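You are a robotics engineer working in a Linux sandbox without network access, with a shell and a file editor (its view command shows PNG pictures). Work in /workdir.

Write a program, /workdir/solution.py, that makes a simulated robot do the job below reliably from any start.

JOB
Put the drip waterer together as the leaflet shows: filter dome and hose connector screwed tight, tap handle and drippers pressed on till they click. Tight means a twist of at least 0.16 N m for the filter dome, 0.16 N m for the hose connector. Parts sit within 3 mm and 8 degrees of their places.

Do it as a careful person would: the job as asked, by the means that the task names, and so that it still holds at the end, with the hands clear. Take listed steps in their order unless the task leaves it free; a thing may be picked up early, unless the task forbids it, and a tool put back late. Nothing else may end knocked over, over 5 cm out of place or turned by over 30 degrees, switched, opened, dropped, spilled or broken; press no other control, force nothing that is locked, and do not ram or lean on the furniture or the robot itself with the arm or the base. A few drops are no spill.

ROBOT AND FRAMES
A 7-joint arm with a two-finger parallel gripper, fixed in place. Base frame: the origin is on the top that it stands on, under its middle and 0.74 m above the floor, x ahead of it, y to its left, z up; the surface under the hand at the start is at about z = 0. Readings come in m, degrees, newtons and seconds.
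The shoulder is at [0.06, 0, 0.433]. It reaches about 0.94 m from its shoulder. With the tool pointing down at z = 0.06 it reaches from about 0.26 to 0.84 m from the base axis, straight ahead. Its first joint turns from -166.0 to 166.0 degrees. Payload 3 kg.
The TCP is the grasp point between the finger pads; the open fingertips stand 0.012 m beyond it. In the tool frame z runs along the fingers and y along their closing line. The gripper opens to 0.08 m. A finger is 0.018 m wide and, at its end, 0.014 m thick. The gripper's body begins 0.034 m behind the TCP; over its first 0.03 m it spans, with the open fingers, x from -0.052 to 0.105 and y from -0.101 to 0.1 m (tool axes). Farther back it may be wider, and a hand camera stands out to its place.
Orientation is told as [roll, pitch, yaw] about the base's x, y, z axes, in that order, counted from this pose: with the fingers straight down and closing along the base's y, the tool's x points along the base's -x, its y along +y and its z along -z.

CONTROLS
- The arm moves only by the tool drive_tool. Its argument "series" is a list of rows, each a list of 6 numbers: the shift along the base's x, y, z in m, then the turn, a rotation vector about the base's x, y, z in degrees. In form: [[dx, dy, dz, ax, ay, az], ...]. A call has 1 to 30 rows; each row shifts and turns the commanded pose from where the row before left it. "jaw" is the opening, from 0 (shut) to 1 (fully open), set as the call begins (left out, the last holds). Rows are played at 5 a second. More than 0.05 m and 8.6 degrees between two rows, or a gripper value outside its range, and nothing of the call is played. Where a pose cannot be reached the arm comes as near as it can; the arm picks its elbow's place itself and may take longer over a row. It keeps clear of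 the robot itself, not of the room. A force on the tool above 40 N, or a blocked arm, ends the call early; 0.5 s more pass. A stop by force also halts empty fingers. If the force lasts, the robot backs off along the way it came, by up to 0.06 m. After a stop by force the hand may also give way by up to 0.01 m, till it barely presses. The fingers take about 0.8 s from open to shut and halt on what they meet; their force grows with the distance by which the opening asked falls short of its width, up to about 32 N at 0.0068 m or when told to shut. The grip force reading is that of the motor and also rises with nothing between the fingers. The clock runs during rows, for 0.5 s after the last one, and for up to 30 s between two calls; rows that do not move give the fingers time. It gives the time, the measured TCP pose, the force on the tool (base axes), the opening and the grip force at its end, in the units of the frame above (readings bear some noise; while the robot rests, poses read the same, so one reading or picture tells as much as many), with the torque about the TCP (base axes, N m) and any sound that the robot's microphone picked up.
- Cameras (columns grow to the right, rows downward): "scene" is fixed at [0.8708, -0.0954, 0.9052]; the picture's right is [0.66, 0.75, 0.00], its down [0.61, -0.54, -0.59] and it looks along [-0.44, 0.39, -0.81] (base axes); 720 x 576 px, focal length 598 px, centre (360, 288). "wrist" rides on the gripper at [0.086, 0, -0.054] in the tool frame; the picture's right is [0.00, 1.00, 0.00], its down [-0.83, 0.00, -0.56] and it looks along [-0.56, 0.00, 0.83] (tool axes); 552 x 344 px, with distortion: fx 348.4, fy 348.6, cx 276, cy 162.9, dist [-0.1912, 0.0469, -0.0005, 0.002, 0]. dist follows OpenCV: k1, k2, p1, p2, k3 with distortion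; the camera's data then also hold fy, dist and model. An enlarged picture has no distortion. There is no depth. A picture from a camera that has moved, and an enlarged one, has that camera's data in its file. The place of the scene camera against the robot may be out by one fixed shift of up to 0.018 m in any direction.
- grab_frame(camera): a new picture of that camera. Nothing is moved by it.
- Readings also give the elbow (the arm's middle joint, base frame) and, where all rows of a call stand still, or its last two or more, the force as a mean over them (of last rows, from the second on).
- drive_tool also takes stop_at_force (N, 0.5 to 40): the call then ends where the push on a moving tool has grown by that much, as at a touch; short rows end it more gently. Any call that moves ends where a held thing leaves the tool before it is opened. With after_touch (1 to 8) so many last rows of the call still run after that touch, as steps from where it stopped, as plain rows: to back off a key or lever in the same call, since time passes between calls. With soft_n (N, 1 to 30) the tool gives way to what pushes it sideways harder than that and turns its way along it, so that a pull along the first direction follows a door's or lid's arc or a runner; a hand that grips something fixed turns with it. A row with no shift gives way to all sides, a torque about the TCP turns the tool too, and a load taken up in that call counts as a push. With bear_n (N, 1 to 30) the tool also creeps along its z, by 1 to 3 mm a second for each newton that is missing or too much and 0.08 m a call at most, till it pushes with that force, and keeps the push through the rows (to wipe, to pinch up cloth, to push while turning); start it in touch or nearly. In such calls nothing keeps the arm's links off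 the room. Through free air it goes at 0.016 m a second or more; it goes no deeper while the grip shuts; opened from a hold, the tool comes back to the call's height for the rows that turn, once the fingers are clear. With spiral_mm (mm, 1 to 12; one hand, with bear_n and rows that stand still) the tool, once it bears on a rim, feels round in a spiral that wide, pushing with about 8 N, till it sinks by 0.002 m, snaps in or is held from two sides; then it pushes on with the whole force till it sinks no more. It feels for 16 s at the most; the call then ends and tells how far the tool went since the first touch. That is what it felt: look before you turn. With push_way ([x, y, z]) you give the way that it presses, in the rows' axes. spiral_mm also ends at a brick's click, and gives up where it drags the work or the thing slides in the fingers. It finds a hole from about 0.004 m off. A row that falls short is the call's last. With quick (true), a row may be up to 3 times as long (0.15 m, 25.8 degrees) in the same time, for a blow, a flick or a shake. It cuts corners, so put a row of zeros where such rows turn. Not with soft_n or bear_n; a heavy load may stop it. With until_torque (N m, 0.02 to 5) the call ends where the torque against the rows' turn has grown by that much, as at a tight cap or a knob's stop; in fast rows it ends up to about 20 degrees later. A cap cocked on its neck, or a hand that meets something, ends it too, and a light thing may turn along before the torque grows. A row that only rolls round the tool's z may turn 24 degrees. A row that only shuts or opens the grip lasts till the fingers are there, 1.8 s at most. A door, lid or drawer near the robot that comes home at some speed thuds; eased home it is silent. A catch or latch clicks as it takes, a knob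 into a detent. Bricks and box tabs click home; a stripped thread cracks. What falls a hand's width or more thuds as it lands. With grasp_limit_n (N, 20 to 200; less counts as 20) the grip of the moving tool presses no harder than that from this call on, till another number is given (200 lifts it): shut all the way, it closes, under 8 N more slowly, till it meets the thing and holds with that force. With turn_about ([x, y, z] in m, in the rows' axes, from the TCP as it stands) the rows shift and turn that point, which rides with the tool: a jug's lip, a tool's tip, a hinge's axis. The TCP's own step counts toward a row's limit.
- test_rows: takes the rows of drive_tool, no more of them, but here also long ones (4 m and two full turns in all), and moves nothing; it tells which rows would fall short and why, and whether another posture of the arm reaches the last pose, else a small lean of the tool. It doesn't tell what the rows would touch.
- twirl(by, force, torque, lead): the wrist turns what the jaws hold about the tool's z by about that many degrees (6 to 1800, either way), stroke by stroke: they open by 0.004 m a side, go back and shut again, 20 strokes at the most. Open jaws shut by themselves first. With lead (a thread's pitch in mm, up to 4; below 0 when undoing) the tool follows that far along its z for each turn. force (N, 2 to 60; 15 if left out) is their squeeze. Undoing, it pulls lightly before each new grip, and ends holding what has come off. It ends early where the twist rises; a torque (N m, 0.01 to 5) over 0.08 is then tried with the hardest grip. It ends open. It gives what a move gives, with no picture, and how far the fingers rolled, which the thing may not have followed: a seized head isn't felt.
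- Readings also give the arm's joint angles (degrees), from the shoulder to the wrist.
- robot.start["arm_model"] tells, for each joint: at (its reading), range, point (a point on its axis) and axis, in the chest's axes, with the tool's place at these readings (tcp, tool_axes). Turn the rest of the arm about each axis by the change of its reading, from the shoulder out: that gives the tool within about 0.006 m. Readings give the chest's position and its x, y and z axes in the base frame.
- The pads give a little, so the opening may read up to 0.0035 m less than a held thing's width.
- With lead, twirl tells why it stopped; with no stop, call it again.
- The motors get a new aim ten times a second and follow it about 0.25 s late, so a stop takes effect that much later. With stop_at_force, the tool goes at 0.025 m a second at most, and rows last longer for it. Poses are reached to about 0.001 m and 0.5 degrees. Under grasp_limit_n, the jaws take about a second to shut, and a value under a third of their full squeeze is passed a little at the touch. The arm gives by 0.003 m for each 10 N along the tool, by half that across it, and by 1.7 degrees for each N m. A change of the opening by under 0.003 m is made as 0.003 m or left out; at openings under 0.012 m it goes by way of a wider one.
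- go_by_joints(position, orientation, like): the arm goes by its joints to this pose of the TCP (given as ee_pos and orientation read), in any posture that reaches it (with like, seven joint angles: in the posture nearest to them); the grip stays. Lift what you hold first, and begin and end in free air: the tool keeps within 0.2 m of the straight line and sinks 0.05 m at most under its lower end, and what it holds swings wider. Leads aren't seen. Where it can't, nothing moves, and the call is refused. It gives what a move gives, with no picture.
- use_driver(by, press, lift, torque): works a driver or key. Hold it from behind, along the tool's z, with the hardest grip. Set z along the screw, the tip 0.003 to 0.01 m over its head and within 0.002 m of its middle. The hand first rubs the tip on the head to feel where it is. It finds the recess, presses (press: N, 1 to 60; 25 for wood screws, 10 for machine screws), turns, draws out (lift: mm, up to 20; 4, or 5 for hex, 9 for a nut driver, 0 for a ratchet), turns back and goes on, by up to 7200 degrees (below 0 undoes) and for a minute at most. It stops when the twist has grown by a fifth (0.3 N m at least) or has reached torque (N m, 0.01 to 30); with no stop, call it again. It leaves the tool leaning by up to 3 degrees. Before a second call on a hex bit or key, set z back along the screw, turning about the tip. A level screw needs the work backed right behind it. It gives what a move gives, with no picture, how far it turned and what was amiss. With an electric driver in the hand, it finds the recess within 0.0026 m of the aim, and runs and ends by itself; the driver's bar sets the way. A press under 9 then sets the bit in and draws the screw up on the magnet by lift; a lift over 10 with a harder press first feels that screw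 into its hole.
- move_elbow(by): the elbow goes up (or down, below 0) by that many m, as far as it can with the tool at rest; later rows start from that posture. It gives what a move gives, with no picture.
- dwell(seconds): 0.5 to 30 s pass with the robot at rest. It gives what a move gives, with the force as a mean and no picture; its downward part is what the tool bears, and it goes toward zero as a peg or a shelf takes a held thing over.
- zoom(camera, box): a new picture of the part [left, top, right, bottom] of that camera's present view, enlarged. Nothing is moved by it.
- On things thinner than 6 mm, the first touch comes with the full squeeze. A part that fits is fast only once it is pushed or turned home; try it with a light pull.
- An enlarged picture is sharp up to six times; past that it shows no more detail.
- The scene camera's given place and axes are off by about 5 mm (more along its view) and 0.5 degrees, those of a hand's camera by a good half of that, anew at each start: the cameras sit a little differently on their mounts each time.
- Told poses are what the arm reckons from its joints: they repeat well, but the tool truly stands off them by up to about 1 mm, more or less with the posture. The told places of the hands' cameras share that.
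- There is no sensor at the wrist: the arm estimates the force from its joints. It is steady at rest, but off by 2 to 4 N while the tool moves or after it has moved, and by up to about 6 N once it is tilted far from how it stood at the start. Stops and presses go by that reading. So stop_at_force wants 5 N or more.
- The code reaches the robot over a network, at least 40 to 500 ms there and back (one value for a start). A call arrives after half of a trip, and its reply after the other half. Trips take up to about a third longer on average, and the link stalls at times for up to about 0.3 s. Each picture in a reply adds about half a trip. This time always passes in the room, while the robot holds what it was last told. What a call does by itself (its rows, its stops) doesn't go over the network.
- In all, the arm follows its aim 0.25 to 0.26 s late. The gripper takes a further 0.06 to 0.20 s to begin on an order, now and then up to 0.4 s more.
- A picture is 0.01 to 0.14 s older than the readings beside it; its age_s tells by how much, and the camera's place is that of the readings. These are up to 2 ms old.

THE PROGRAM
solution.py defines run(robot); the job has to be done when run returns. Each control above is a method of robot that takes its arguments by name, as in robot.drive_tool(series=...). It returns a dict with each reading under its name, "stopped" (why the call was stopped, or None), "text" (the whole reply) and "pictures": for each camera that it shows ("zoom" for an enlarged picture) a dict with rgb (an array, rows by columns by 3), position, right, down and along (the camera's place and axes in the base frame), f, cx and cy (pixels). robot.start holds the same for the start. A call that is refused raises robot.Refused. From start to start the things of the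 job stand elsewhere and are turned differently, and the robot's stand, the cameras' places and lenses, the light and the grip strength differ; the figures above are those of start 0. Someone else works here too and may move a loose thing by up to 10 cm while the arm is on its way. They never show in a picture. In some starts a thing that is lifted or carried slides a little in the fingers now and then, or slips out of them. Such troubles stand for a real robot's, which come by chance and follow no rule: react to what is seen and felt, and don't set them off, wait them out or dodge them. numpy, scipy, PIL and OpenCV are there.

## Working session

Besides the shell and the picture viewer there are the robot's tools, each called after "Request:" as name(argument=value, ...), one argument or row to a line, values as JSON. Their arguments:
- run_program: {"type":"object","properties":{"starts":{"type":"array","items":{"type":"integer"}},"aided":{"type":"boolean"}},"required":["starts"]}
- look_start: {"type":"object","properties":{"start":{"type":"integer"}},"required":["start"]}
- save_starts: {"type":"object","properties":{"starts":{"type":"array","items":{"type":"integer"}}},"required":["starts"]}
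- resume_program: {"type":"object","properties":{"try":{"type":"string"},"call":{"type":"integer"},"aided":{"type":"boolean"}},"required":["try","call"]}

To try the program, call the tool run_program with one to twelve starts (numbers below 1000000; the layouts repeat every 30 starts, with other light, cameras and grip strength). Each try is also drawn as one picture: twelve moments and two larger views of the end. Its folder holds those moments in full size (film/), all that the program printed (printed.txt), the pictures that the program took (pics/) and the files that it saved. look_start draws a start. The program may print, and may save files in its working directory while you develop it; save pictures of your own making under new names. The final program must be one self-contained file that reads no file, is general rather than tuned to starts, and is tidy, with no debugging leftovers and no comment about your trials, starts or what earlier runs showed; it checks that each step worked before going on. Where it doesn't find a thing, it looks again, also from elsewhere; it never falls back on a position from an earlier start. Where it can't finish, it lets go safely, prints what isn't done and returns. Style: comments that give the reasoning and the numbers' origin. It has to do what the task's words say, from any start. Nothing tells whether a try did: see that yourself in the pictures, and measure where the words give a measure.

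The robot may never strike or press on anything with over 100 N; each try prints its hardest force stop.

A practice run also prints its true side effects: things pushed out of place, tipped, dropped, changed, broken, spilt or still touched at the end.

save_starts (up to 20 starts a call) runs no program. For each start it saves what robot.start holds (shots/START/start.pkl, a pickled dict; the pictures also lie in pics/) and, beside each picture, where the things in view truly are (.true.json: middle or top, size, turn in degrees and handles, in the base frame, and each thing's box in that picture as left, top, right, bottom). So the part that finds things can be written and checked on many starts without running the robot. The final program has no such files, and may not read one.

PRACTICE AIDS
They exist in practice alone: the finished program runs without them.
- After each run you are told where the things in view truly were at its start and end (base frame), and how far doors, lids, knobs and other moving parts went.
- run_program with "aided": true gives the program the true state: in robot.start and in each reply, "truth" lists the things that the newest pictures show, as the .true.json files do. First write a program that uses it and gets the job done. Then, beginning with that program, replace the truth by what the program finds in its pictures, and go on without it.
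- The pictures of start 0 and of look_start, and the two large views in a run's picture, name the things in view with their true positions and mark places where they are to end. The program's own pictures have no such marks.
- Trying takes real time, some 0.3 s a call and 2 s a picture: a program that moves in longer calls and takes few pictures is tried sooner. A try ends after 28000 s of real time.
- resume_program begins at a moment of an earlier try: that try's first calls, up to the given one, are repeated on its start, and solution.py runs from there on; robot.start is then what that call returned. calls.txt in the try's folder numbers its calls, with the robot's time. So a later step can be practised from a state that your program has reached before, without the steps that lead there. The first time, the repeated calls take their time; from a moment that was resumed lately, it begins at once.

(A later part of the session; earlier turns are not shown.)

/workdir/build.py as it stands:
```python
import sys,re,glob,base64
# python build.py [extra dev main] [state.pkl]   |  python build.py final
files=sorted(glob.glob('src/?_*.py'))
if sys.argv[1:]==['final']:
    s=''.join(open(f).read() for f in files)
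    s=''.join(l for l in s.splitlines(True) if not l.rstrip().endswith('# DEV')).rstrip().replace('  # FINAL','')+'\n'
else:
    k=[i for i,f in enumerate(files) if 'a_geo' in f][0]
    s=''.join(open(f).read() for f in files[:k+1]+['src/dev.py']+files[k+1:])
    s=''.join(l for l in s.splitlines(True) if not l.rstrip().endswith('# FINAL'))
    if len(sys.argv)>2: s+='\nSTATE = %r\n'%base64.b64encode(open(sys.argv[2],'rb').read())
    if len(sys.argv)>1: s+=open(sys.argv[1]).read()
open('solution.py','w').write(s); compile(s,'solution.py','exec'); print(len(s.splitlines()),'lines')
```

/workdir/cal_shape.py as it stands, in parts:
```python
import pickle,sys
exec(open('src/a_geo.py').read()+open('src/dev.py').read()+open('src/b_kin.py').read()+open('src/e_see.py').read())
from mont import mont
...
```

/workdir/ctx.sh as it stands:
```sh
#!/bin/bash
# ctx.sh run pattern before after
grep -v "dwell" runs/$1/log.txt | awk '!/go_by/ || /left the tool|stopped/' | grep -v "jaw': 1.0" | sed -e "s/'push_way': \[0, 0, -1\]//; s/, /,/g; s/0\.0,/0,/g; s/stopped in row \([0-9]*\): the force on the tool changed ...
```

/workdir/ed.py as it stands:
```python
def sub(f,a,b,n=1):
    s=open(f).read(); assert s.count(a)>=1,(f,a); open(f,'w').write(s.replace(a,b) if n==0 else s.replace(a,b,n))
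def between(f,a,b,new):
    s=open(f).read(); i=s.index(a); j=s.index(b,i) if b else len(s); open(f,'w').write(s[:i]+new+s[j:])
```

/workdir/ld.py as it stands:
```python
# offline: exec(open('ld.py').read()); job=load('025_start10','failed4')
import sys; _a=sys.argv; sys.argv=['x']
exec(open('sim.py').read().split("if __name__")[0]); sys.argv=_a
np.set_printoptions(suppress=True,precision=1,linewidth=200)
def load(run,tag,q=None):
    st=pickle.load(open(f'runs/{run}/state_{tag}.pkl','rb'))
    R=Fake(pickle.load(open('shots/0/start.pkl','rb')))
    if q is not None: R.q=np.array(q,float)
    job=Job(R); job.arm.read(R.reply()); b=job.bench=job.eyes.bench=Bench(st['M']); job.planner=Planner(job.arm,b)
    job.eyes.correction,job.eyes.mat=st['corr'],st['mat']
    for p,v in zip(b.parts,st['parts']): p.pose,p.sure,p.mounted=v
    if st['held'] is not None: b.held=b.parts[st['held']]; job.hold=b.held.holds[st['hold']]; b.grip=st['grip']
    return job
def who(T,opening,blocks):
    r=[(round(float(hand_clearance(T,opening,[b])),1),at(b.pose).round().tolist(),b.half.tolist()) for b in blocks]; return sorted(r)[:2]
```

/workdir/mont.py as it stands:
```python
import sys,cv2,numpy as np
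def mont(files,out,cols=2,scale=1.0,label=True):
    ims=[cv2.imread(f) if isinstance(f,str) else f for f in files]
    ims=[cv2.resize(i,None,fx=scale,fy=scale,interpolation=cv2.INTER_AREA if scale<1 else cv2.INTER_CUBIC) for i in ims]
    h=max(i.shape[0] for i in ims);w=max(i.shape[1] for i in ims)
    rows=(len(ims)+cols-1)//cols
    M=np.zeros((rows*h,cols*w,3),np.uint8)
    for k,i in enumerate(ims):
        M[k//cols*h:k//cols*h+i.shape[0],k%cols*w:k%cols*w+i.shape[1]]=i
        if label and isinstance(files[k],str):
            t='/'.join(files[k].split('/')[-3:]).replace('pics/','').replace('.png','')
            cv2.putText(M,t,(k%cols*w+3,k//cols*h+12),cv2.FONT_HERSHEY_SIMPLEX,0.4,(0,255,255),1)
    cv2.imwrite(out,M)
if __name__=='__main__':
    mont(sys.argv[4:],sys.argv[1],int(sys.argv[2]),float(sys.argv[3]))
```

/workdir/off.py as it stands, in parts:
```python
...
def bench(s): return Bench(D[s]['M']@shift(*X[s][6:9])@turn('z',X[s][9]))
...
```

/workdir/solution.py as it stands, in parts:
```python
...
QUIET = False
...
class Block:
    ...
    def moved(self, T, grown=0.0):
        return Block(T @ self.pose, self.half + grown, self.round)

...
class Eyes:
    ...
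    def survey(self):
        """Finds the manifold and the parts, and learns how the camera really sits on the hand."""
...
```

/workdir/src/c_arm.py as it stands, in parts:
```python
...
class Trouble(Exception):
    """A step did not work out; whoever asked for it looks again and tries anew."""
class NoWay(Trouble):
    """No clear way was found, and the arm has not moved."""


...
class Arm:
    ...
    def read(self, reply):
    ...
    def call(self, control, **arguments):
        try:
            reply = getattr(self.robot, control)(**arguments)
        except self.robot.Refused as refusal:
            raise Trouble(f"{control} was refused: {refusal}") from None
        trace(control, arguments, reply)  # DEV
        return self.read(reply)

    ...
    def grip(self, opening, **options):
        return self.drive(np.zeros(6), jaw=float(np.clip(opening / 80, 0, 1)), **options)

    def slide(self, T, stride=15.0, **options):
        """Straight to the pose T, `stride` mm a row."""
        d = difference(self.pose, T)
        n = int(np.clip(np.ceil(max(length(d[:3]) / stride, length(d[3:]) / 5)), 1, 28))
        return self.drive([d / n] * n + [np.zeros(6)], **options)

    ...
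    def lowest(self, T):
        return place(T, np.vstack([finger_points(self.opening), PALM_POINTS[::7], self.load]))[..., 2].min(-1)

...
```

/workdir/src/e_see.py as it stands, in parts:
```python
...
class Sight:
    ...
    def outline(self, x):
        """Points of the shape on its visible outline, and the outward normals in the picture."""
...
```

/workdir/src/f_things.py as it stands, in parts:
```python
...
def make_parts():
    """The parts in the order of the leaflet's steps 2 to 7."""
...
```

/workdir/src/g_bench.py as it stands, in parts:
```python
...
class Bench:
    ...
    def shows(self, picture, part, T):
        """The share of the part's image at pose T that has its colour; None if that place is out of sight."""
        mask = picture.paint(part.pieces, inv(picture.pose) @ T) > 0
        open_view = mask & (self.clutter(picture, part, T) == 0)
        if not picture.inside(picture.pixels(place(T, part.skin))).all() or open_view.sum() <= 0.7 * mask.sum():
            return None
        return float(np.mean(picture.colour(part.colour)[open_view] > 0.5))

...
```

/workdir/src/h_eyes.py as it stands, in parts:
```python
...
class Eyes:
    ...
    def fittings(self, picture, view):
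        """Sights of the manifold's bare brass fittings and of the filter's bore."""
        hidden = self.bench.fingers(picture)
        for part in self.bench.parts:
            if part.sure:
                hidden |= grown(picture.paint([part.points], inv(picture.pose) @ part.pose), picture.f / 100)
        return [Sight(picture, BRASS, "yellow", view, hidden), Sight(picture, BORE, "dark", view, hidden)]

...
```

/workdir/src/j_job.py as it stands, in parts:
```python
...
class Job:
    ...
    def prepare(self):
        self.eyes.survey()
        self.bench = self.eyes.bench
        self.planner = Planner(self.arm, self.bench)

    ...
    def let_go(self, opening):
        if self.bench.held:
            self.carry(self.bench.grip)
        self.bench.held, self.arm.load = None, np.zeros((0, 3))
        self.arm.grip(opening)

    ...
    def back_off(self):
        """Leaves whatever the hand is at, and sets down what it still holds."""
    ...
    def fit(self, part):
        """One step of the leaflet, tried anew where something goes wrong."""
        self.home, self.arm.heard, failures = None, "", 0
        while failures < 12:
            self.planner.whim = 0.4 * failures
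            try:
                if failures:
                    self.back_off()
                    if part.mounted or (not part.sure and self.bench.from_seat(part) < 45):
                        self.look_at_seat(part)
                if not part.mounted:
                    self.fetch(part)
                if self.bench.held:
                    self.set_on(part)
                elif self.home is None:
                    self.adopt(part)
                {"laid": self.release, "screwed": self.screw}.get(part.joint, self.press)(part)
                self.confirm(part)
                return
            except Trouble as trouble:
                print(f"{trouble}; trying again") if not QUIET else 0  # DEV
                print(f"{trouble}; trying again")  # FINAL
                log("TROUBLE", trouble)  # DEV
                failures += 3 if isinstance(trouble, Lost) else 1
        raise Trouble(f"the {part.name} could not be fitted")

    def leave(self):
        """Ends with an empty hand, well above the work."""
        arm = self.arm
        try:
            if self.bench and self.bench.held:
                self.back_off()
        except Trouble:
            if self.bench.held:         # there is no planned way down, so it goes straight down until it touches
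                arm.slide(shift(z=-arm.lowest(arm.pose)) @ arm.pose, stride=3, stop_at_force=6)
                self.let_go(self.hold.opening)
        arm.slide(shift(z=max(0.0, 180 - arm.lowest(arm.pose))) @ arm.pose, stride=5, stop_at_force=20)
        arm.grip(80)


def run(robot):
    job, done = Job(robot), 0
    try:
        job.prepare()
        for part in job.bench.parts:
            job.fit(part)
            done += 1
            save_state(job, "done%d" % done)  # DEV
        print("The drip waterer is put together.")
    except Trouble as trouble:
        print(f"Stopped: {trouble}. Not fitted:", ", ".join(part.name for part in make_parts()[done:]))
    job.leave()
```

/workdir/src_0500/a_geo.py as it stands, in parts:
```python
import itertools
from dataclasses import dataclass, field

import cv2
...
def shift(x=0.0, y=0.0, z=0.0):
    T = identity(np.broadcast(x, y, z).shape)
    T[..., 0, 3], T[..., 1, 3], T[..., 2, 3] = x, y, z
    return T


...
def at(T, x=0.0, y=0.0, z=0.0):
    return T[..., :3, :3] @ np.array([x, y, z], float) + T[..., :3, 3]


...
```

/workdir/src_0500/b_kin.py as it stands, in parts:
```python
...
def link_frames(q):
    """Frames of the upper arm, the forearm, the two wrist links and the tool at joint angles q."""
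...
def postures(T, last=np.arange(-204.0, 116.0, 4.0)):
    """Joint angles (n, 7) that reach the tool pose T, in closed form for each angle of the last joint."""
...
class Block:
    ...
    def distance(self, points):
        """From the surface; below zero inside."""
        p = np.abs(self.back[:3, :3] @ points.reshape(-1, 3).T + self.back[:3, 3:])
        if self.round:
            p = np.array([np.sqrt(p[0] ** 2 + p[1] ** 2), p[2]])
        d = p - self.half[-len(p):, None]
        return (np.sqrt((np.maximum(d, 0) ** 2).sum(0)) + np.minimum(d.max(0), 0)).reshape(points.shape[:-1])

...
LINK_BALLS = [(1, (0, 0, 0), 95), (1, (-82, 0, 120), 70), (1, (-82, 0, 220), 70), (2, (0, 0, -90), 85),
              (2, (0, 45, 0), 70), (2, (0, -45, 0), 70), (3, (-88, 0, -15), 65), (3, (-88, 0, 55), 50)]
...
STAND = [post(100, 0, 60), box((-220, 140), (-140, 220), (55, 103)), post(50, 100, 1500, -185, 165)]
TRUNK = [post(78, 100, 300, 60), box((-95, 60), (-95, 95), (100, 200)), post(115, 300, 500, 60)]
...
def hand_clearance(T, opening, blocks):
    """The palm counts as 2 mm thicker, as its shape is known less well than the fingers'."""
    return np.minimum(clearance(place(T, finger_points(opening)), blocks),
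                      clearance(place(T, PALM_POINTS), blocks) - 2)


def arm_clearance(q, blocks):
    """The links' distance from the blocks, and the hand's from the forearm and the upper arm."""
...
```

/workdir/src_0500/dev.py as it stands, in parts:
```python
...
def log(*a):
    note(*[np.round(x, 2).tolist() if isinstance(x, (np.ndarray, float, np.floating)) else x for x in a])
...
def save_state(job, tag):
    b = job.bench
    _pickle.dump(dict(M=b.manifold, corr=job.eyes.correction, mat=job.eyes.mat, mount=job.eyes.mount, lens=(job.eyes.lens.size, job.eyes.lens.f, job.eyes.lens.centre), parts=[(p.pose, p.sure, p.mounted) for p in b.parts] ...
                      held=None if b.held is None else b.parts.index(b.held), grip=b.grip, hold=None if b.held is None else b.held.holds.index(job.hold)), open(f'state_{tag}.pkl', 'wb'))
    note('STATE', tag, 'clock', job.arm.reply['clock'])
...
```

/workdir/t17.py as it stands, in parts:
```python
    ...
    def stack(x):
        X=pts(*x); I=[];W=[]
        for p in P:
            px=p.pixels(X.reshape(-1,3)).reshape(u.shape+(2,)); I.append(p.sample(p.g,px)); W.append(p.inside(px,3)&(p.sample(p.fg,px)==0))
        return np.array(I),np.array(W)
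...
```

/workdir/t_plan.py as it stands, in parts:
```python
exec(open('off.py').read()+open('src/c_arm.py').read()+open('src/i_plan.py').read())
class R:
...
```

```bash
cd /workdir && python - <<'E'
from ed import *
between('src/a_geo.py','import itertools','# -----','''"""Puts the drip waterer together as its leaflet shows.

The order is the leaflet's: sealing ring, filter cartridge, filter dome, hose connector, tap
handle, then the red, black, green and white drippers on outlets 1 to 4.

The hand's camera first finds the manifold and is calibrated on its brass fittings. Each part is
found by its colour and measured from two sides by fitting its shape to its outline. A lying part
is stood up on the mat and taken anew from above. Over its seat, part and fitting are measured
once more; then the part is lowered by feel, and laid, pushed, screwed or clicked home. Twist,
click and a last look tell whether that worked. If not, or if the part has slipped out or been
moved, it is looked for again.
"""
import itertools
from dataclasses import dataclass

import cv2
import numpy as np
from scipy.ndimage import map_coordinates
from scipy.spatial.transform import Rotation

''')
sub('src/j_job.py','''        while failures < 12:
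            self.planner.whim = 0.4 * failures
''','''        while failures < 16:
            self.planner.whim = min(0.4 * failures, 3.0)
''')
sub('src/j_job.py','failures += 3 if isinstance(trouble, Lost) else 1','failures += 4 if isinstance(trouble, Lost) else 1       # a search takes long')
between('src/j_job.py','    def leave(self):',None,'''    def leave(self):
        """Ends with an empty hand, well above the work."""
        arm = self.arm
        if self.bench and self.bench.held:
            with suppress(Trouble):
                self.back_off()
        with suppress(Trouble):
            if self.bench and self.bench.held:      # with no planned way down, it goes straight down until it touches
                arm.slide(shift(z=-arm.lowest(arm.pose)) @ arm.pose, stride=3, stop_at_force=6)
                self.let_go(self.hold.opening)
            arm.slide(shift(z=max(0.0, 180 - arm.lowest(arm.pose))) @ arm.pose, stride=5, stop_at_force=20)
            arm.grip(80)


def run(robot):
    job, done = Job(robot), 0
    try:
        job.prepare()
        for part in job.bench.parts:
            job.fit(part)
            done += 1
            save_state(job, "done%d" % done)  # DEV
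        print("The drip waterer is put together.")
    except Trouble as trouble:
        print(f"Stopped: {trouble}. Not fitted:", ", ".join(part.name for part in make_parts()[done:]))
    finally:
        job.leave()
''')
sub('src/a_geo.py','from dataclasses import dataclass\n','from contextlib import suppress\nfrom dataclasses import dataclass\n')
sub('src/c_arm.py','''        except self.robot.Refused as refusal:
''','''        except self.robot.Refused as refusal:
            log("refused", control, np.array(arguments.get("like", 0.0)), self.joints)  # DEV
''')
E
grep -n "survey\b\|survey()" src/*.py; grep -n "Trouble\|NoWay" src/h_eyes.py
```

```text
src/h_eyes.py:91:    def survey(self):
src/j_job.py:19:        self.eyes.survey()
64:            except NoWay:
103:            raise Trouble("the manifold was not found")
111:        raise Trouble("the manifold could not be measured")
180:        raise Trouble(f"the {part.name} could not be measured")
```

```bash
cd /workdir && python - <<'E'
from ed import *
sub('src/c_arm.py','''raise Trouble(f"{control} was refused: {refusal}") from None''','''raise NoWay(f"{control} was refused: {refusal}") from None''')
sub('src/c_arm.py','''"""No clear way was found, and the arm has not moved."""''','''"""No way was found for a move; the arm has not touched anything."""''')
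sub('src/j_job.py','''        self.eyes.survey()
        self.bench = self.eyes.bench
''','''        for tries_left in (2, 1, 0):
            try:
                self.eyes.survey()
                break
            except Trouble as trouble:
                if not tries_left:
                    raise
                print(f"{trouble}; trying again")
        self.bench = self.eyes.bench
''')
E
python build.py final && cp solution.py final_v1.py && python - <<'E'
import ast,re
s=open('/workdir/solution.py').read(); t=ast.parse(s)
names=[n.name for n in ast.walk(t) if isinstance(n,(ast.FunctionDef,ast.ClassDef))]+[x.id for n in t.body if isinstance(n,ast.Assign) for tg in n.targets for x in ast.walk(tg) if isinstance(x,ast.Name)]
print('unused:',[n for n in names if len(re.findall(r'\b%s\b'%n,s))<2])
print('dev:',re.findall(r'\b(?:log|show|keep|save_state|trace|QUIET)\(',s), 'long lines:',sum(len(l)>125 for l in s.splitlines()), max(map(len,s.splitlines())))
E
OMP_NUM_THREADS=1 timeout 500 python sim.py 0 4 2>&1 | tail -6 | cut -c1-200; python build.py
```

```text
1949 lines
unused: ['run']
dev: ['log(', 'log(', 'log(', 'log('] long lines: 17 150
0 ring:M0 cart:M0 dome:M0 conn:s32M0 hand:s57M0 red:s49M10 bla:s29M0 gre:r34s36M0 whi:r28s49M0 26s
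1 ring:M0 cart:M0 dome:M0 conn:s49M0 hand:s28M9 red:s49M9 bla:s49M9 gre:r16s20M19 whi:s49M9 31s
2 ring:M0 cart:M0 dome:M0 conn:s32M0 hand:s57M0 red:s29M9 bla:s29M0 gre:s16M0 whi:s49M0 17s
3 ring:M0 cart:M0 dome:M0 conn:s54M0 hand:r0s49M9 red:r10s36M9 bla:s16M0 gre:s49M0 whi:s36M0 30s
2037 lines
```

```bash
cd /workdir && grep -n '\blog(' final_v1.py | cut -c1-140
```

```text
507:# neutral grey of brightness v = 1; a = log(red / green) and b = log(blue / green). The limits lie
539:        logs = np.log(self.rgb + 0.065)       # the offset calms the grain in dark pixels
759:    tone: float = None      # its log(red / green), where another part has a like colour
```

Request:
run_program(
  starts=[12,13,14,15,16,17],
)

```text
start 12: the program ran to its end; ended at 170 s after 190 calls; force stops 0; side effects: none; picture: runs/030_start12/film.png
truly, at the start (base frame, m): sealing ring middle [0.37, 0.61, 0.021], turned -90.0 degrees; filter cartridge middle [0.27, 0.71, 0.032], turned 117.0 degrees; filter dome middle [0.358, 0.739, 0.038], turned -48.0 degrees; hose connector middle [0.167, 0.385, 0.021], turned 57.0 degrees; tap handle middle [0.202, 0.303, 0.016], turned -102.0 degrees; red dripper middle [0.286, 0.014, 0.018], turned -154.0 degrees; black dripper middle [0.456, 0.215, 0.018], turned 169.0 degrees; green dripper middle [0.401, 0.013, 0.018], turned 163.0 degrees; white dripper middle [0.452, 0.326, 0.018], turned 9.0 degrees; drip manifold middle [0.31, 0.36, 0.039], turned -90.0 degrees
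truly, at the end (base frame, m): sealing ring middle [0.31, 0.38, 0.062], turned -166.0 degrees; filter cartridge middle [0.27, 0.71, 0.032], turned 117.0 degrees; filter dome middle [0.358, 0.739, 0.038], turned -48.0 degrees; hose connector middle [0.165, 0.386, 0.021], turned 84.0 degrees; tap handle middle [0.202, 0.303, 0.016], turned -102.0 degrees; red dripper middle [0.285, 0.018, 0.018], turned 108.0 degrees; black dripper middle [0.458, 0.219, 0.018], turned 71.0 degrees; green dripper middle [0.403, 0.016, 0.018], turned 65.0 degrees; white dripper middle [0.45, 0.33, 0.018], turned 107.0 degrees; drip manifold middle [0.31, 0.36, 0.039], turned -90.0 degrees; watering board middle [0.315, 0.36, 0.009], turned -90.0 degrees; waterer leaflet middle [0.586, 0.36, 0.134], turned -90.0 degrees
the sealing ring does not sit right; trying again
the sealing ring does not sit right; trying again
the sealing ring does not sit right; trying again
the sealing ring does not sit right; trying again
the sealing ring does not sit right; trying again
the sealing ring does not sit right; trying again
the sealing ring does not sit right; trying again
the sealing ring does not sit right; trying again
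the sealing ring does not sit right; trying again
the sealing ring does not sit right; trying again
the sealing ring does not sit right; trying again
the sealing ring does not sit right; trying again
the sealing ring does not sit right; trying again
the sealing ring does not sit right; trying again
the sealing ring does not sit right; trying again
the sealing ring does not sit right; trying again
Stopped: the sealing ring could not be fitted. Not fitted: sealing ring, filter cartridge, filter dome, hose connector, tap handle, red dripper, black dripper, green dripper, white dripper

start 13: the program ran to its end; ended at 1579 s after 1089 calls; force stops 0; side effects: none; picture: runs/030_start13/film.png
truly, at the start (base frame, m): sealing ring middle [0.14, 0.37, 0.021], turned 0.0 degrees; filter cartridge middle [-0.023, 0.325, 0.024], turned 68.0 degrees; filter dome middle [0.121, 0.293, 0.038], turned 48.0 degrees; hose connector middle [0.324, 0.111, 0.013], turned -17.0 degrees; tap handle middle [0.644, 0.173, 0.016], turned 52.0 degrees; red dripper middle [0.524, 0.452, 0.018], turned -118.0 degrees; black dripper middle [0.657, 0.248, 0.018], turned -50.0 degrees; green dripper middle [0.754, 0.327, 0.018], turned 12.0 degrees; white dripper middle [0.633, 0.414, 0.018], turned -45.0 degrees; waterer leaflet middle [0.39, 0.585, 0.134], turned 0.0 degrees; drip manifold middle [0.39, 0.31, 0.039], turned 0.0 degrees; watering board middle [0.39, 0.315, 0.009], turned 0.0 degrees
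truly, at the end (base frame, m): sealing ring middle [0.372, 0.311, 0.056], turned 44.0 degrees; filter dome middle [0.371, 0.311, 0.088], turned -170.0 degrees; hose connector middle [0.246, 0.311, 0.072], turned -77.0 degrees; tap handle middle [0.303, 0.311, 0.07], turned 180.0 degrees; red dripper middle [0.437, 0.311, 0.067], turned -101.0 degrees; black dripper middle [0.472, 0.311, 0.067], turned 19.0 degrees; green dripper middle [0.507, 0.311, 0.067], turned -92.0 degrees; white dripper middle [0.542, 0.311, 0.067], turned -113.0 degrees; drip manifold middle [0.391, 0.311, 0.039], turned 0.0 degrees; watering board middle [0.391, 0.316, 0.009], turned 0.0 degrees; waterer leaflet middle [0.39, 0.585, 0.134], turned 0.0 degrees
the arm was stopped on its way: the held thing left the tool; the commanded pose is now the measured one; trying again
the arm was stopped on its way: the held thing left the tool; the commanded pose is now the measured one; trying again
things have moved round the white dripper; trying again
The drip waterer is put together.

start 14: the program ran to its end; ended at 1188 s after 961 calls; force stops 0; side effects: none; picture: runs/030_start14/film.png
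truly, at the start (base frame, m): sealing ring middle [0.14, 0.37, 0.021], turned 0.0 degrees; filter cartridge middle [0.171, 0.45, 0.032], turned 113.0 degrees; filter dome middle [0.028, 0.379, 0.038], turned -74.0 degrees; hose connector middle [0.489, 0.213, 0.021], turned -95.0 degrees; tap handle middle [0.661, 0.208, 0.016], turned -81.0 degrees; red dripper middle [0.565, 0.461, 0.018], turned -105.0 degrees; black dripper middle [0.766, 0.376, 0.018], turned 38.0 degrees; green dripper middle [0.694, 0.316, 0.018], turned -143.0 degrees; white dripper middle [0.728, 0.419, 0.018], turned 16.0 degrees; drip manifold middle [0.39, 0.31, 0.039], turned 0.0 degrees
truly, at the end (base frame, m): sealing ring middle [0.37, 0.311, 0.056], turned 75.0 degrees; filter dome middle [0.371, 0.311, 0.088], turned -157.0 degrees; hose connector middle [0.246, 0.311, 0.072], turned -53.0 degrees; tap handle middle [0.303, 0.311, 0.07], turned -180.0 degrees; red dripper middle [0.437, 0.311, 0.067], turned -106.0 degrees; black dripper middle [0.472, 0.311, 0.067], turned -91.0 degrees; green dripper middle [0.507, 0.311, 0.067], turned 7.0 degrees; white dripper middle [0.542, 0.311, 0.067], turned -93.0 degrees; drip manifold middle [0.391, 0.311, 0.039], turned 0.0 degrees; watering board middle [0.391, 0.316, 0.009], turned 0.0 degrees; waterer leaflet middle [0.39, 0.586, 0.134], turned 0.0 degrees
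The drip waterer is put together.

start 15: the program ran to its end; ended at 1635 s after 1048 calls; force stops 0; side effects: none; picture: runs/030_start15/film.png
truly, at the start (base frame, m): sealing ring middle [0.37, 0.51, 0.021], turned -90.0 degrees; filter cartridge middle [0.335, 0.652, 0.032], turned 104.0 degrees; filter dome middle [0.302, 0.509, 0.038], turned -8.0 degrees; hose connector middle [0.21, 0.146, 0.021], turned -42.0 degrees; tap handle middle [0.158, 0.458, 0.016], turned -134.0 degrees; red dripper middle [0.242, -0.088, 0.018], turned -139.0 degrees; black dripper middle [0.371, -0.126, 0.018], turned -24.0 degrees; green dripper middle [0.319, -0.066, 0.018], turned -179.0 degrees; white dripper middle [0.436, -0.021, 0.018], turned -173.0 degrees; drip manifold middle [0.31, 0.26, 0.039], turned -90.0 degrees; waterer leaflet middle [0.586, 0.26, 0.134], turned -90.0 degrees; watering board middle [0.315, 0.26, 0.009], turned -90.0 degrees
truly, at the end (base frame, m): sealing ring middle [0.311, 0.281, 0.056], turned -121.0 degrees; filter dome middle [0.311, 0.28, 0.088], turned -5.0 degrees; hose connector middle [0.311, 0.405, 0.072], turned -6.0 degrees; tap handle middle [0.311, 0.348, 0.07], turned -90.0 degrees; red dripper middle [0.31, 0.214, 0.067], turned 135.0 degrees; black dripper middle [0.31, 0.179, 0.067], turned -65.0 degrees; green dripper middle [0.31, 0.144, 0.067], turned -15.0 degrees; white dripper middle [0.31, 0.109, 0.067], turned -57.0 degrees; drip manifold middle [0.311, 0.26, 0.039], turned -90.0 degrees; watering board middle [0.315, 0.26, 0.009], turned -90.0 degrees; waterer leaflet middle [0.586, 0.26, 0.134], turned -90.0 degrees
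the arm was stopped on its way: the held thing left the tool; the commanded pose is now the measured one; trying again
go_by_joints was refused: it found no way there; nothing moved; trying again
go_by_joints was refused: it found no way there; nothing moved; trying again
go_by_joints was refused: it found no way there; nothing moved; trying again
go_by_joints was refused: it found no way there; nothing moved; trying again
go_by_joints was refused: it found no way there; nothing moved; trying again
The drip waterer is put together.

start 16: the program ran to its end; ended at 1193 s after 847 calls; force stops 0; side effects: none; picture: runs/030_start16/film.png
truly, at the start (base frame, m): sealing ring middle [0.37, -0.09, 0.021], turned -90.0 degrees; filter cartridge middle [0.297, -0.075, 0.032], turned -19.0 degrees; filter dome middle [0.313, 0.073, 0.035], turned -115.0 degrees; hose connector middle [0.175, -0.431, 0.021], turned 11.0 degrees; tap handle middle [0.195, -0.546, 0.016], turned -44.0 degrees; red dripper middle [0.248, -0.645, 0.018], turned 175.0 degrees; black dripper middle [0.295, -0.71, 0.018], turned 117.0 degrees; green dripper middle [0.359, -0.608, 0.018], turned 170.0 degrees; white dripper middle [0.385, -0.691, 0.018], turned 157.0 degrees
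truly, at the end (base frame, m): sealing ring middle [0.31, -0.32, 0.056], turned -165.0 degrees; filter dome middle [0.31, -0.32, 0.088], turned 124.0 degrees; hose connector middle [0.31, -0.195, 0.072], turned 141.0 degrees; tap handle middle [0.31, -0.252, 0.07], turned 90.0 degrees; red dripper middle [0.31, -0.386, 0.067], turned -179.0 degrees; black dripper middle [0.31, -0.421, 0.067], turned -131.0 degrees; green dripper middle [0.31, -0.456, 0.067], turned -133.0 degrees; white dripper middle [0.31, -0.491, 0.067], turned -108.0 degrees; drip manifold middle [0.31, -0.34, 0.039], turned -90.0 degrees; watering board middle [0.315, -0.34, 0.009], turned -90.0 degrees; waterer leaflet middle [0.586, -0.34, 0.134], turned -90.0 degrees
The drip waterer is put together.

start 17: the program ran to its end; ended at 1390 s after 904 calls; force stops 0; side effects: none; picture: runs/030_start17/film.png
truly, at the start (base frame, m): sealing ring middle [0.552, 0.028, 0.021], turned -135.0 degrees; filter cartridge middle [0.525, -0.12, 0.032], turned 73.0 degrees; filter dome middle [0.617, 0.201, 0.034], turned -93.0 degrees; hose connector middle [0.196, 0.045, 0.013], turned -60.0 degrees; tap handle middle [0.365, 0.139, 0.016], turned -136.0 degrees; red dripper middle [0.111, -0.28, 0.018], turned -43.0 degrees; black dripper middle [0.07, -0.323, 0.018], turned -7.0 degrees; green dripper middle [0.309, -0.355, 0.018], turned 42.0 degrees; white dripper middle [0.055, -0.363, 0.018], turned 16.0 degrees; drip manifold middle [0.332, -0.106, 0.039], turned -135.0 degrees; watering board middle [0.336, -0.11, 0.009], turned -135.0 degrees
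truly, at the end (base frame, m): sealing ring middle [0.347, -0.092, 0.056], turned 119.0 degrees; filter dome middle [0.346, -0.091, 0.088], turned 102.0 degrees; hose connector middle [0.435, -0.003, 0.072], turned -28.0 degrees; tap handle middle [0.394, -0.043, 0.07], turned 45.0 degrees; red dripper middle [0.299, -0.138, 0.067], turned -74.0 degrees; black dripper middle [0.275, -0.163, 0.067], turned 13.0 degrees; green dripper middle [0.25, -0.188, 0.067], turned -96.0 degrees; white dripper middle [0.225, -0.212, 0.067], turned -22.0 degrees; drip manifold middle [0.332, -0.106, 0.039], turned -135.0 degrees; watering board middle [0.336, -0.11, 0.009], turned -135.0 degrees; waterer leaflet middle [0.527, -0.301, 0.134], turned -135.0 degrees
The drip waterer is put together.
```

```bash
cd /workdir; ./ctx.sh 030_start12 "^located sealing" 0 32 1 200; ls runs/030_start12/dbg_*jpg | sed -n '1,22p' | xargs -n1 basename | tr '\n' ' '; grep "^refused" runs/030_start15/log.txt
```

```text
located sealing ring [369.16,609.39,21.24] tilt 0.2 heading -142.34
take sealing ring x None 0.2 1.3
   . 58.9 drive [0,0,0,0,0,0.0] {'jaw': 0.2125} [358.7,592.5,123.2] [0,0.3,59.8] F [0.1,1.4,0.9] T [-0.1,0.1,-0.05] w 17.6 0.0  
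recheck [0.98,0.94,1.0] [-0.06,-0.24,-0.16,0.06,0.1,-0.76]
   . 63.4 drive [-0.2,-0.2,-31.9,0.3,0,-0.7]  [346.1,609.5,39.9] [0.1,-0.3,88.3] F [0,0.2,-0.6] T [0.1,0.06,0.01] w 17.6 0.1  
   . 66.0 drive [0.5,0.4,-8.6,-0.1,-0.2,-0.2] {'stop_at_force': 7} [346.9,609.2,30.4] [-0.4,-0.5,88.3] F [0.2,0.2,0.4] T [0.12,0.02,-0.01] w 17.6 0.0  
pick error [0.66,-0.32,0.86,0.34,-0.32,-0.21]
   . 67.2 drive [0,0,0,0,0,0.0] {'jaw': 0,'grasp_limit_n': 20} [346.9,609.1,30.2] [-0.4,-0.4,87.8] F [-0.3,0.3,0.9] T [0.04,-0.02,-0.02] w 8.0 19.2  
   . 68.4 drive [0,0,20,0,0,0.0]  [347.6,609.7,50.6] [-0.4,-0.5,87.8] F [-0.1,0.5,0.4] T [-0.06,-0.05,-0.04] w 8.0 19.5  
in hand sealing ring 0.92 [1.59,0.55,0.02,0.11,-0.03,0.0]
in hand sealing ring 0.9 [-0.22,-1.01,0.1,0.08,-0,-0.0]
seat [0.17,0.17,-0.13] 0.96 71
STATE hover0 clock 77.4
   . 79.2 drive [-0.5,0.3,-8.3,0.1,-0.2,0.0] {'stop_at_force': 10} [303.7,401.3,88.2] [0.1,-0.4,15.0] F [0.1,1.0,0.3] T [0,0.08,0.0] w 8.0 19.5  
   . 81.2 drive [0.3,0.4,-5.7,0.1,0.1,0.3] {'stop_at_force': 5} [304.4,402.2,82.7] [0.1,-0.4,15.5] F [0.1,0.9,0.6] T [0.04,0.17,-0.04] w 8.0 19.7  
touch 15.71
   . 82.2 drive [0,0,0,0,0,0.0] {'jaw': 0.2} [304.4,402.3,82.7] [0.1,-0.4,15.5] F [0.1,0.9,0.6] T [0.04,0.16,-0.02] w 16.0 0.0  
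   . 83.6 drive [0,0,39.8,0,0,0.0]  [304.5,401.9,122.1] [0.1,-0.4,15.4] F [0,-0.1,-0.1] T [0.09,-0.04,0.03] w 16.0 0.0  
seated? sealing ring [0.14,-0.47,5.22,-8.22,-8.61,-1.01] 1.0 121
TROUBLE the sealing ring does not sit right
   . 85.8 drive [0,0,0,0,0,0.0] {'stop_at_force': 25} [304.4,402.0,122.0] [0.1,-0.4,15.5] F [-0.1,-0.2,-0.1] T [0.11,-0.04,0.03] w 16.0 0.2  
seated? sealing ring [0.14,-0.47,5.22,-8.26,-8.59,-0.68] 1.0 121
   . 87.9 drive [0,0,0,0,0,0.0] {'jaw': 0.2} [304.4,402.0,122.0] [0.1,-0.4,15.5] F [0,-0.2,-0.1] T [0.1,-0.02,0.02] w 16.0 0.1  
   . 88.9 drive [0,0,0.5,0,0,0.0]  [304.5,402.0,123.1] [0.1,-0.4,15.5] F [0.3,-0.3,-0.4] T [0.14,0.03,-0.02] w 16.0 0.1  
seated? sealing ring [0.18,-0.67,4.97,-8.11,-8.7,-1.65] 1.0 121
TROUBLE the sealing ring does not sit right
   . 91.1 drive [0,0,0,0,0,0.0] {'stop_at_force': 25} [304.5,402.1,123.1] [0.1,-0.4,15.5] F [0.3,-0.2,-0.4] T [0.13,0.04,-0.01] w 16.0 0.0  
seated? sealing ring [0.18,-0.67,5.0,-8.16,-8.68,-1.36] 1.0 121
   . 93.2 drive [0,0,0,0,0,0.0] {'jaw': 0.2} [304.5,402.1,123.1] [0.1,-0.4,15.5] F [0.2,-0.3,-0.3] T [0.14,0.04,-0.01] w 16.0 0.2  
   . 94.2 drive [0,0,0,0,0,0.0]  [304.5,402.1,123.1] [0.1,-0.4,15.5] F [0.3,-0.1,-0.3] T [0.12,0.05,-0.01] w 16.0 0.0  
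seated? sealing ring [0.17,-0.69,4.98,-8.13,-8.68,-1.58] 1.0 121
TROUBLE the sealing ring does not sit right
   . 96.4 drive [0,0,0,0,0,0.0] {'stop_at_force': 25} [304.5,402.1,123.1] [0.1,-0.4,15.5] F [0.2,-0.1,-0.4] T [0.13,0.03,-0.02] w 16.0 0.1  
dbg_001_refine_sealing_ring.jpg dbg_002_refine_sealing_ring.jpg dbg_003_held_sealing_ring.jpg dbg_004_held_sealing_ring.jpg dbg_005_seat.jpg dbg_006_seated_sealing_ring.jpg dbg_007_seated_sealing_ring.jpg dbg_008_seated_sealing_ring.jpg dbg_009_seated_sealing_ring.jpg dbg_010_seated_sealing_ring.jpg dbg_011_seated_sealing_ring.jpg dbg_012_seated_sealing_ring.jpg dbg_013_seated_sealing_ring.jpg dbg_014_seated_sealing_ring.jpg dbg_015_seated_sealing_ring.jpg dbg_016_seated_sealing_ring.jpg dbg_017_seated_sealing_ring.jpg dbg_018_seated_sealing_ring.jpg dbg_019_seated_sealing_ring.jpg dbg_020_seated_sealing_ring.jpg dbg_021_seated_sealing_ring.jpg dbg_022_seated_sealing_ring.jpg refused go_by_joints [-7.64, 39.87, 22.02, 158.23, 76.14, 29.73, -30.85] [-7.2, 39.4, 21.7, 157.6, 76.1, 31.0, -30.6]
refused go_by_joints [-138.03, 41.83, 53.87, 172.86, -115.47, 26.84, -11.0] [-112.3, 24.9, 39.6, 152.9, -111.5, 22.4, -28.4]
refused go_by_joints [-140.87, 55.1, 45.06, 169.25, -122.9, 33.07, -16.12] [-135.9, 55.4, 62.7, 148.2, -122.6, 25.1, -21.3]
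refused go_by_joints [-133.93, 50.1, 46.36, 169.02, -123.33, 31.85, -8.03] [-109.2, 36.9, 43.6, 162.7, -123.5, 23.7, -16.0]
refused go_by_joints [-137.95, 41.71, 53.8, 172.83, -115.46, 26.67, -11.01] [-105.3, 26.8, 38.7, 165.2, -121.1, 16.6, -38.6]
```

```bash
cd /workdir && python -c "
import mont,glob
mont.mont([glob.glob('runs/030_start12/dbg_%03d*jpg'%k)[0] for k in (3,4,5,6)],'v/a.png',2,1.3,False)"; grep -h "seated? sealing" runs/02[1267]_*/log.txt runs/030_start1[3-7]/log.txt | cut -c22-90; grep -h -A1 "^in hand sealing" runs/030_*/log.txt | grep "in hand" | cut -c22-90
```

```text
[-0.63, 0.45, -0.71, 0.19, 0.06, -0.07] 1.0 113
[0.31, -0.39, -0.87, -0.0, -0.15, 0.56] 1.0 117
[0.63, 0.94, -0.58, 0.15, -0.2, -0.34] 1.0 115
[-0.86, -0.3, -0.7, 0.14, 0.17, 1.32] 1.0 119
[-0.42, -0.56, -0.54, 0.23, 0.09, 0.04] 1.0 114
[0.18, 0.2, -0.7, 0.13, -0.03, 1.0] 1.0 117
[-0.6, -0.26, -0.69, 0.26, 0.06, 0.75] 1.0 118
[-0.5, -0.04, -0.54, 0.09, 0.2, -0.65] 1.0 115
[-0.78, 0.45, -0.67, 0.16, 0.21, 0.59] 1.0 119
[0.79, -0.36, -0.78, 0.04, -0.15, 0.21] 1.0 114
[-0.05, -0.4, -0.76, 0.13, 0.06, -1.13] 1.0 113
[-0.19, 0.57, -0.77, -0.04, 0.23, -0.19] 1.0 117
[0.19, 0.35, -0.78, 0.07, 0.09, -0.41] 1.0 119
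[0.03, 0.24, -0.75, 0.35, -0.11, 0.11] 1.0 117
[-0.28, 0.15, -0.68, 0.19, 0.14, -0.05] 1.0 118
[1.03, -0.43, -0.51, 0.02, -0.15, -0.99] 1.0 113
[1.11, 0.08, -0.67, 0.03, -0.09, -0.77] 1.0 115
[0.45, 0.12, -0.53, 0.06, -0.24, 0.94] 1.0 120
[-0.02, 0.04, -1.5, -0.07, -0.03, -0.05] 0.01 98
[-0.03, -0.1, 7.09, -0.01, 0.14, 0.1] 0.03 137
[-0.2, -0.02, 12.35, -0.69, 0.64, 0.25] 0.05 136
[0.02, 0.02, -0.26, -0.01, 0.0, -0.05] 0.01 160
[0.02, 0.23, 6.38, 0.22, 0.01, 0.12] 0.01 165
[-0.27, 0.13, 14.3, 0.19, 0.53, -0.0] 0.08 171
[0.3, 0.12, 0.02, -0.4, 0.27, 0.24] 0.02 160
[0.08, 0.2, 5.83, -0.08, 0.18, -0.22] 0.02 164
[-0.17, 0.08, 7.86, 0.62, -0.12, 0.64] 0.02 166
[-0.32, 0.1, -0.65, 0.04, 0.22, -0.49] 1.0 115
[0.51, 0.08, -0.44, 0.17, -0.11, 0.25] 1.0 118
[-0.37, -0.23, -0.92, -0.01, 0.3, -1.2] 1.0 113
[0.0, 0.0, 0.0, 0.0, 0.0, 0.0] 0.0 96
[0.0, 0.0, 0.0, 0.0, 0.0, 0.0] 0.0 96
[0.0, 0.0, 0.0, 0.0, 0.0, 0.0] 0.0 96
[-0.02, 0.02, 1.28, 0.03, 0.05, -0.12] 0.02 162
[-0.04, 0.05, 3.0, 0.08, 0.07, -0.03] 0.01 163
[-0.08, 0.11, 6.46, 0.15, 0.18, -0.32] 0.01 165
[-0.06, 0.09, 4.05, 0.09, 0.1, -0.21] 0.01 164
[-0.08, 0.1, 4.91, 0.11, 0.12, -0.24] 0.01 164
[-0.22, 0.16, 8.12, 0.17, 0.15, 0.47] 0.01 166
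[-1.0, -0.11, -0.67, 0.19, 0.2, 0.18] 1.0 113
[0.39, -0.34, -0.67, 0.05, -0.04, 0.21] 1.0 117
[-1.08, 0.13, -0.53, -0.01, 0.15, 0.52] 1.0 117
[-1.2, -0.5, -0.49, 0.05, 0.23, 1.05] 1.0 113
[0.72, -0.29, -0.58, 0.06, -0.13, 0.03] 1.0 119
[-0.52, 0.09, -0.77, 0.18, 0.23, -0.23] 1.0 115
0.92 [1.59, 0.55, 0.02, 0.11, -0.03, 0.0]
0.9 [-0.22, -1.01, 0.1, 0.08, -0.0, -0.0]
0.98 [-0.11, 0.32, -0.07, 0.02, -0.04, -0.0]
1.0 [-0.47, -0.49, 0.19, -0.01, -0.02, 0.0]
1.0 [-0.21, 0.51, 0.09, 0.11, -0.04, -0.0]
0.98 [0.25, -0.81, 0.11, -0.01, 0.01, 0.0]
0.99 [-0.05, 0.23, -0.05, -0.0, -0.01, 0.0]
0.97 [-0.13, 0.37, -0.28, -0.0, -0.0, 0.0]
0.99 [0.22, 1.03, 0.14, -0.07, -0.03, -0.0]
1.0 [0.29, -0.29, 0.16, -0.06, 0.0, -0.0]
0.96 [0.53, -0.3, -0.4, 0.03, -0.01, 0.0]
1.0 [-0.67, 0.13, -0.04, 0.03, 0.02, -0.0]
```

View /workdir/v/a.png

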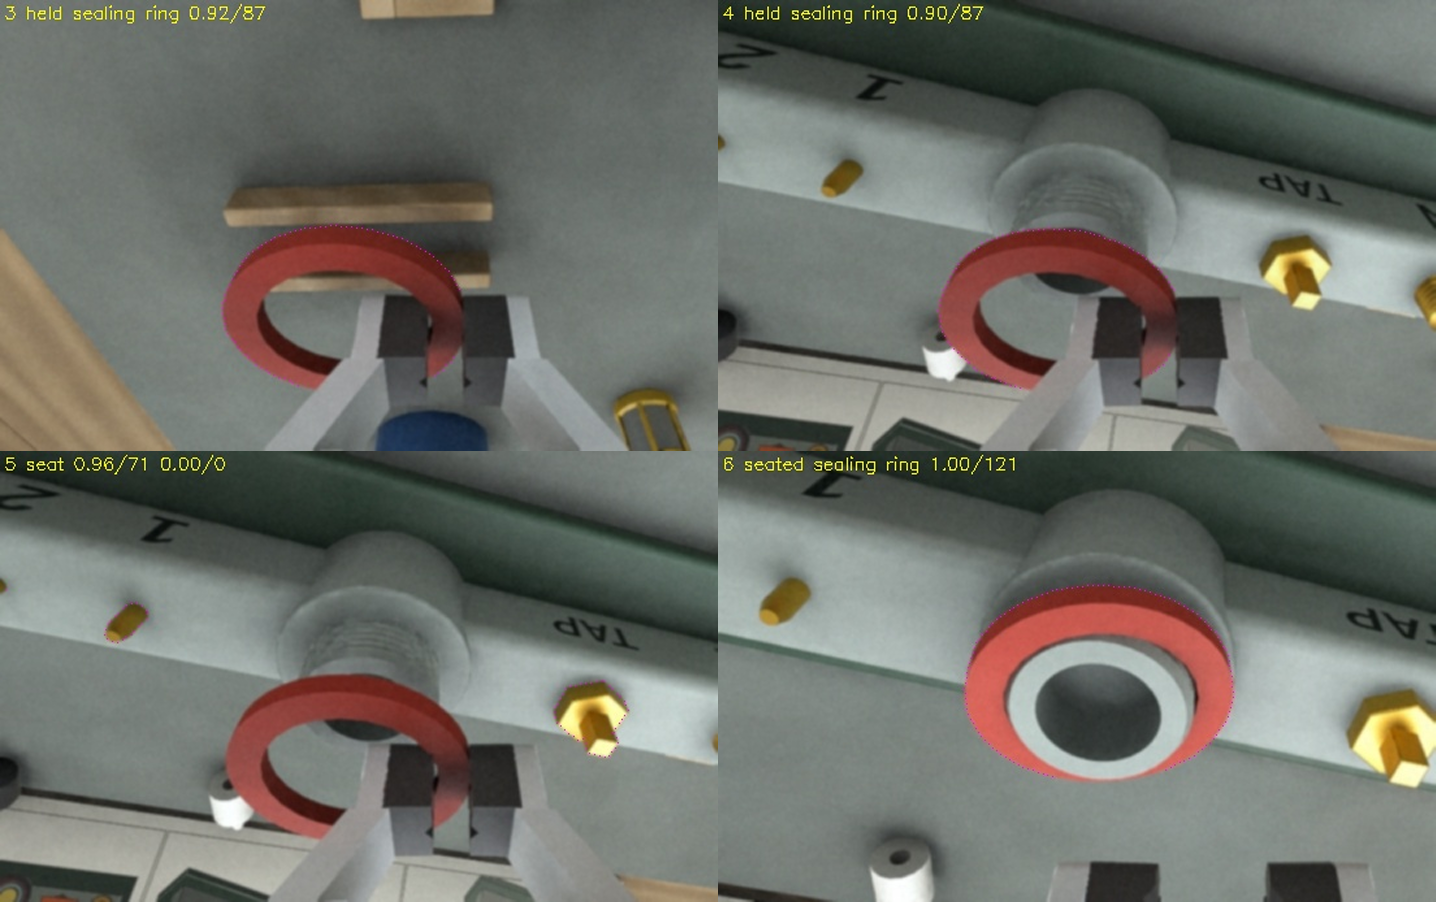

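```bash
cd /workdir && cat > t19.py <<'E'
exec(open('ld.py').read())
import re
for l in open('runs/030_start15/log.txt'):
    if l.startswith('refused'):
        a,b=[np.array(eval(x)) for x in re.findall(r'\[.*?\]',l)]
        for n,q in(('no ',a),('yes',b)):
            F=link_frames(q); balls=np.stack([at(F[k],*m) for k,m,_ in LINK_BALLS]); r=np.array([x[2] for x in LINK_BALLS])
            print(n,q.round(),at(F[-1]).round(),'balls-trunk',(np.min([b.distance(balls) for b in TRUNK],0)-r).round()[2:],'stand',arm_clearance(q,STAND).round(),'hand',hand_clearance(F[-1],45,TRUNK).round(),hand_clearance(F[-1],45,STAND).round(), len(postures(F[-1])))
E
python t19.py; ./ctx.sh 030_start15 "^refused" 5 1 1 170; grep -B4 -m1 "^refused" runs/030_start15/log.txt | cut -c1-120; grep "^located\|^take\|TROUBLE\|^put" runs/030_start15/log.txt | grep -B4 -A3 refused | cut -c1-110
```

```text
no  [ -8.  40.  22. 158.  76.  30. -31.] [202. 148.  45.] balls-trunk [ 92.  58. 107.  20. 101.  92.] stand 55.0 hand 21.0 -3.0 97
yes [ -7.  39.  22. 158.  76.  31. -31.] [209. 152.  47.] balls-trunk [ 95.  62. 112.  24. 107.  98.] stand 55.0 hand 27.0 3.0 98
no  [-138.   42.   54.  173. -115.   27.  -11.] [238. -96. 123.] balls-trunk [ 34.  -3. -49.  40.  12.  34.] stand 55.0 hand 7.0 49.0 51
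yes [-112.   25.   40.  153. -112.   22.  -28.] [ 233. -310.  122.] balls-trunk [109. 104.  89. 174. 127. 159.] stand 55.0 hand 53.0 53.0 116
no  [-141.   55.   45.  169. -123.   33.  -16.] [240. -95.  93.] balls-trunk [ 43.  -2. -39.  41.  10.  48.] stand 55.0 hand 7.0 17.0 61
yes [-136.   55.   63.  148. -123.   25.  -21.] [ 353. -302.  159.] balls-trunk [134. 122. 111. 194. 147. 191.] stand 55.0 hand 53.0 53.0 113
no  [-134.   50.   46.  169. -123.   32.   -8.] [238. -97.  93.] balls-trunk [ 48.   5. -37.  47.  12.  48.] stand 55.0 hand 7.0 21.0 63
yes [-109.   37.   44.  163. -124.   24.  -16.] [ 264. -130.   90.] balls-trunk [76. 49. 12. 96. 44. 78.] stand 55.0 hand 42.0 20.0 78
no  [-138.   42.   54.  173. -115.   27.  -11.] [238. -97. 123.] balls-trunk [ 35.  -3. -49.  40.  12.  34.] stand 55.0 hand 7.0 49.0 51
yes [-105.   27.   39.  165. -121.   17.  -39.] [ 237. -138.  105.] balls-trunk [64. 40.  7. 89. 34. 61.] stand 55.0 hand 33.0 29.0 55
in hand hose connector 0.98 [0.96, 0.53, -0.16, -0.0, 0.01, 0.0]
route room [-4.32, 23.89]
   . 601.6 go_by dq 0.2  [210.0, 151.7, 42.8] [17.8, 46.3, -29.2] F [-1.0, 0.5, 0.3] T [-0.08, -0.3, -0.02] w 31.3 39.0 
   . 602.6 go_by dq 0.1  [209.2, 151.7, 47.1] [17.7, 46.3, -29.3] F [0.0, 0.5, -0.5] T [-0.07, -0.16, -0.01] w 31.3 39.4
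refused go_by_joints [-7.64, 39.87, 22.02, 158.23, 76.14, 29.73, -30.85] [-7.2, 39.4, 21.7, 157.6, 76.1, 31.0, -30.6]
located filter dome [302.3, 509.33, 37.68] tilt 0.07 heading -53.05
take filter dome x None 0.07 0.34
located hose connector [208.55, 144.95, 21.08] tilt 108.41 heading -38.47
take hose connector x (0, 0) 49.77 5.22
TROUBLE go_by_joints was refused: it found no way there; nothing moved
put 8.55 24.76
located hose connector [239.98, 534.91, 29.5] tilt 0.07 heading -140.62
take hose connector x None 0.07 1.16
--
located tap handle [209.03, 501.11, 22.45] tilt 0.27 heading -106.81
take tap handle y None 9.94 1.44
located red dripper [245.56, -90.37, 18.8] tilt 87.29 heading -139.34
take red dripper x (0, 0) 11.29 6.77
TROUBLE go_by_joints was refused: it found no way there; nothing moved
located red dripper [245.49, -90.32, 18.91] tilt 87.28 heading -139.33
take red dripper x (0, 0) 15.28 6.95
TROUBLE go_by_joints was refused: it found no way there; nothing moved
located red dripper [245.57, -90.44, 18.84] tilt 87.3 heading -139.37
take red dripper x (0, 0) 11.3 6.94
TROUBLE go_by_joints was refused: it found no way there; nothing moved
located red dripper [245.52, -90.54, 18.85] tilt 87.33 heading -139.35
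take red dripper x (0, 0) 11.33 7.62
TROUBLE go_by_joints was refused: it found no way there; nothing moved
located red dripper [245.54, -90.52, 18.86] tilt 87.16 heading -139.3
take red dripper x (0, 0) 11.16 7.45
put 10.23 18.73
```

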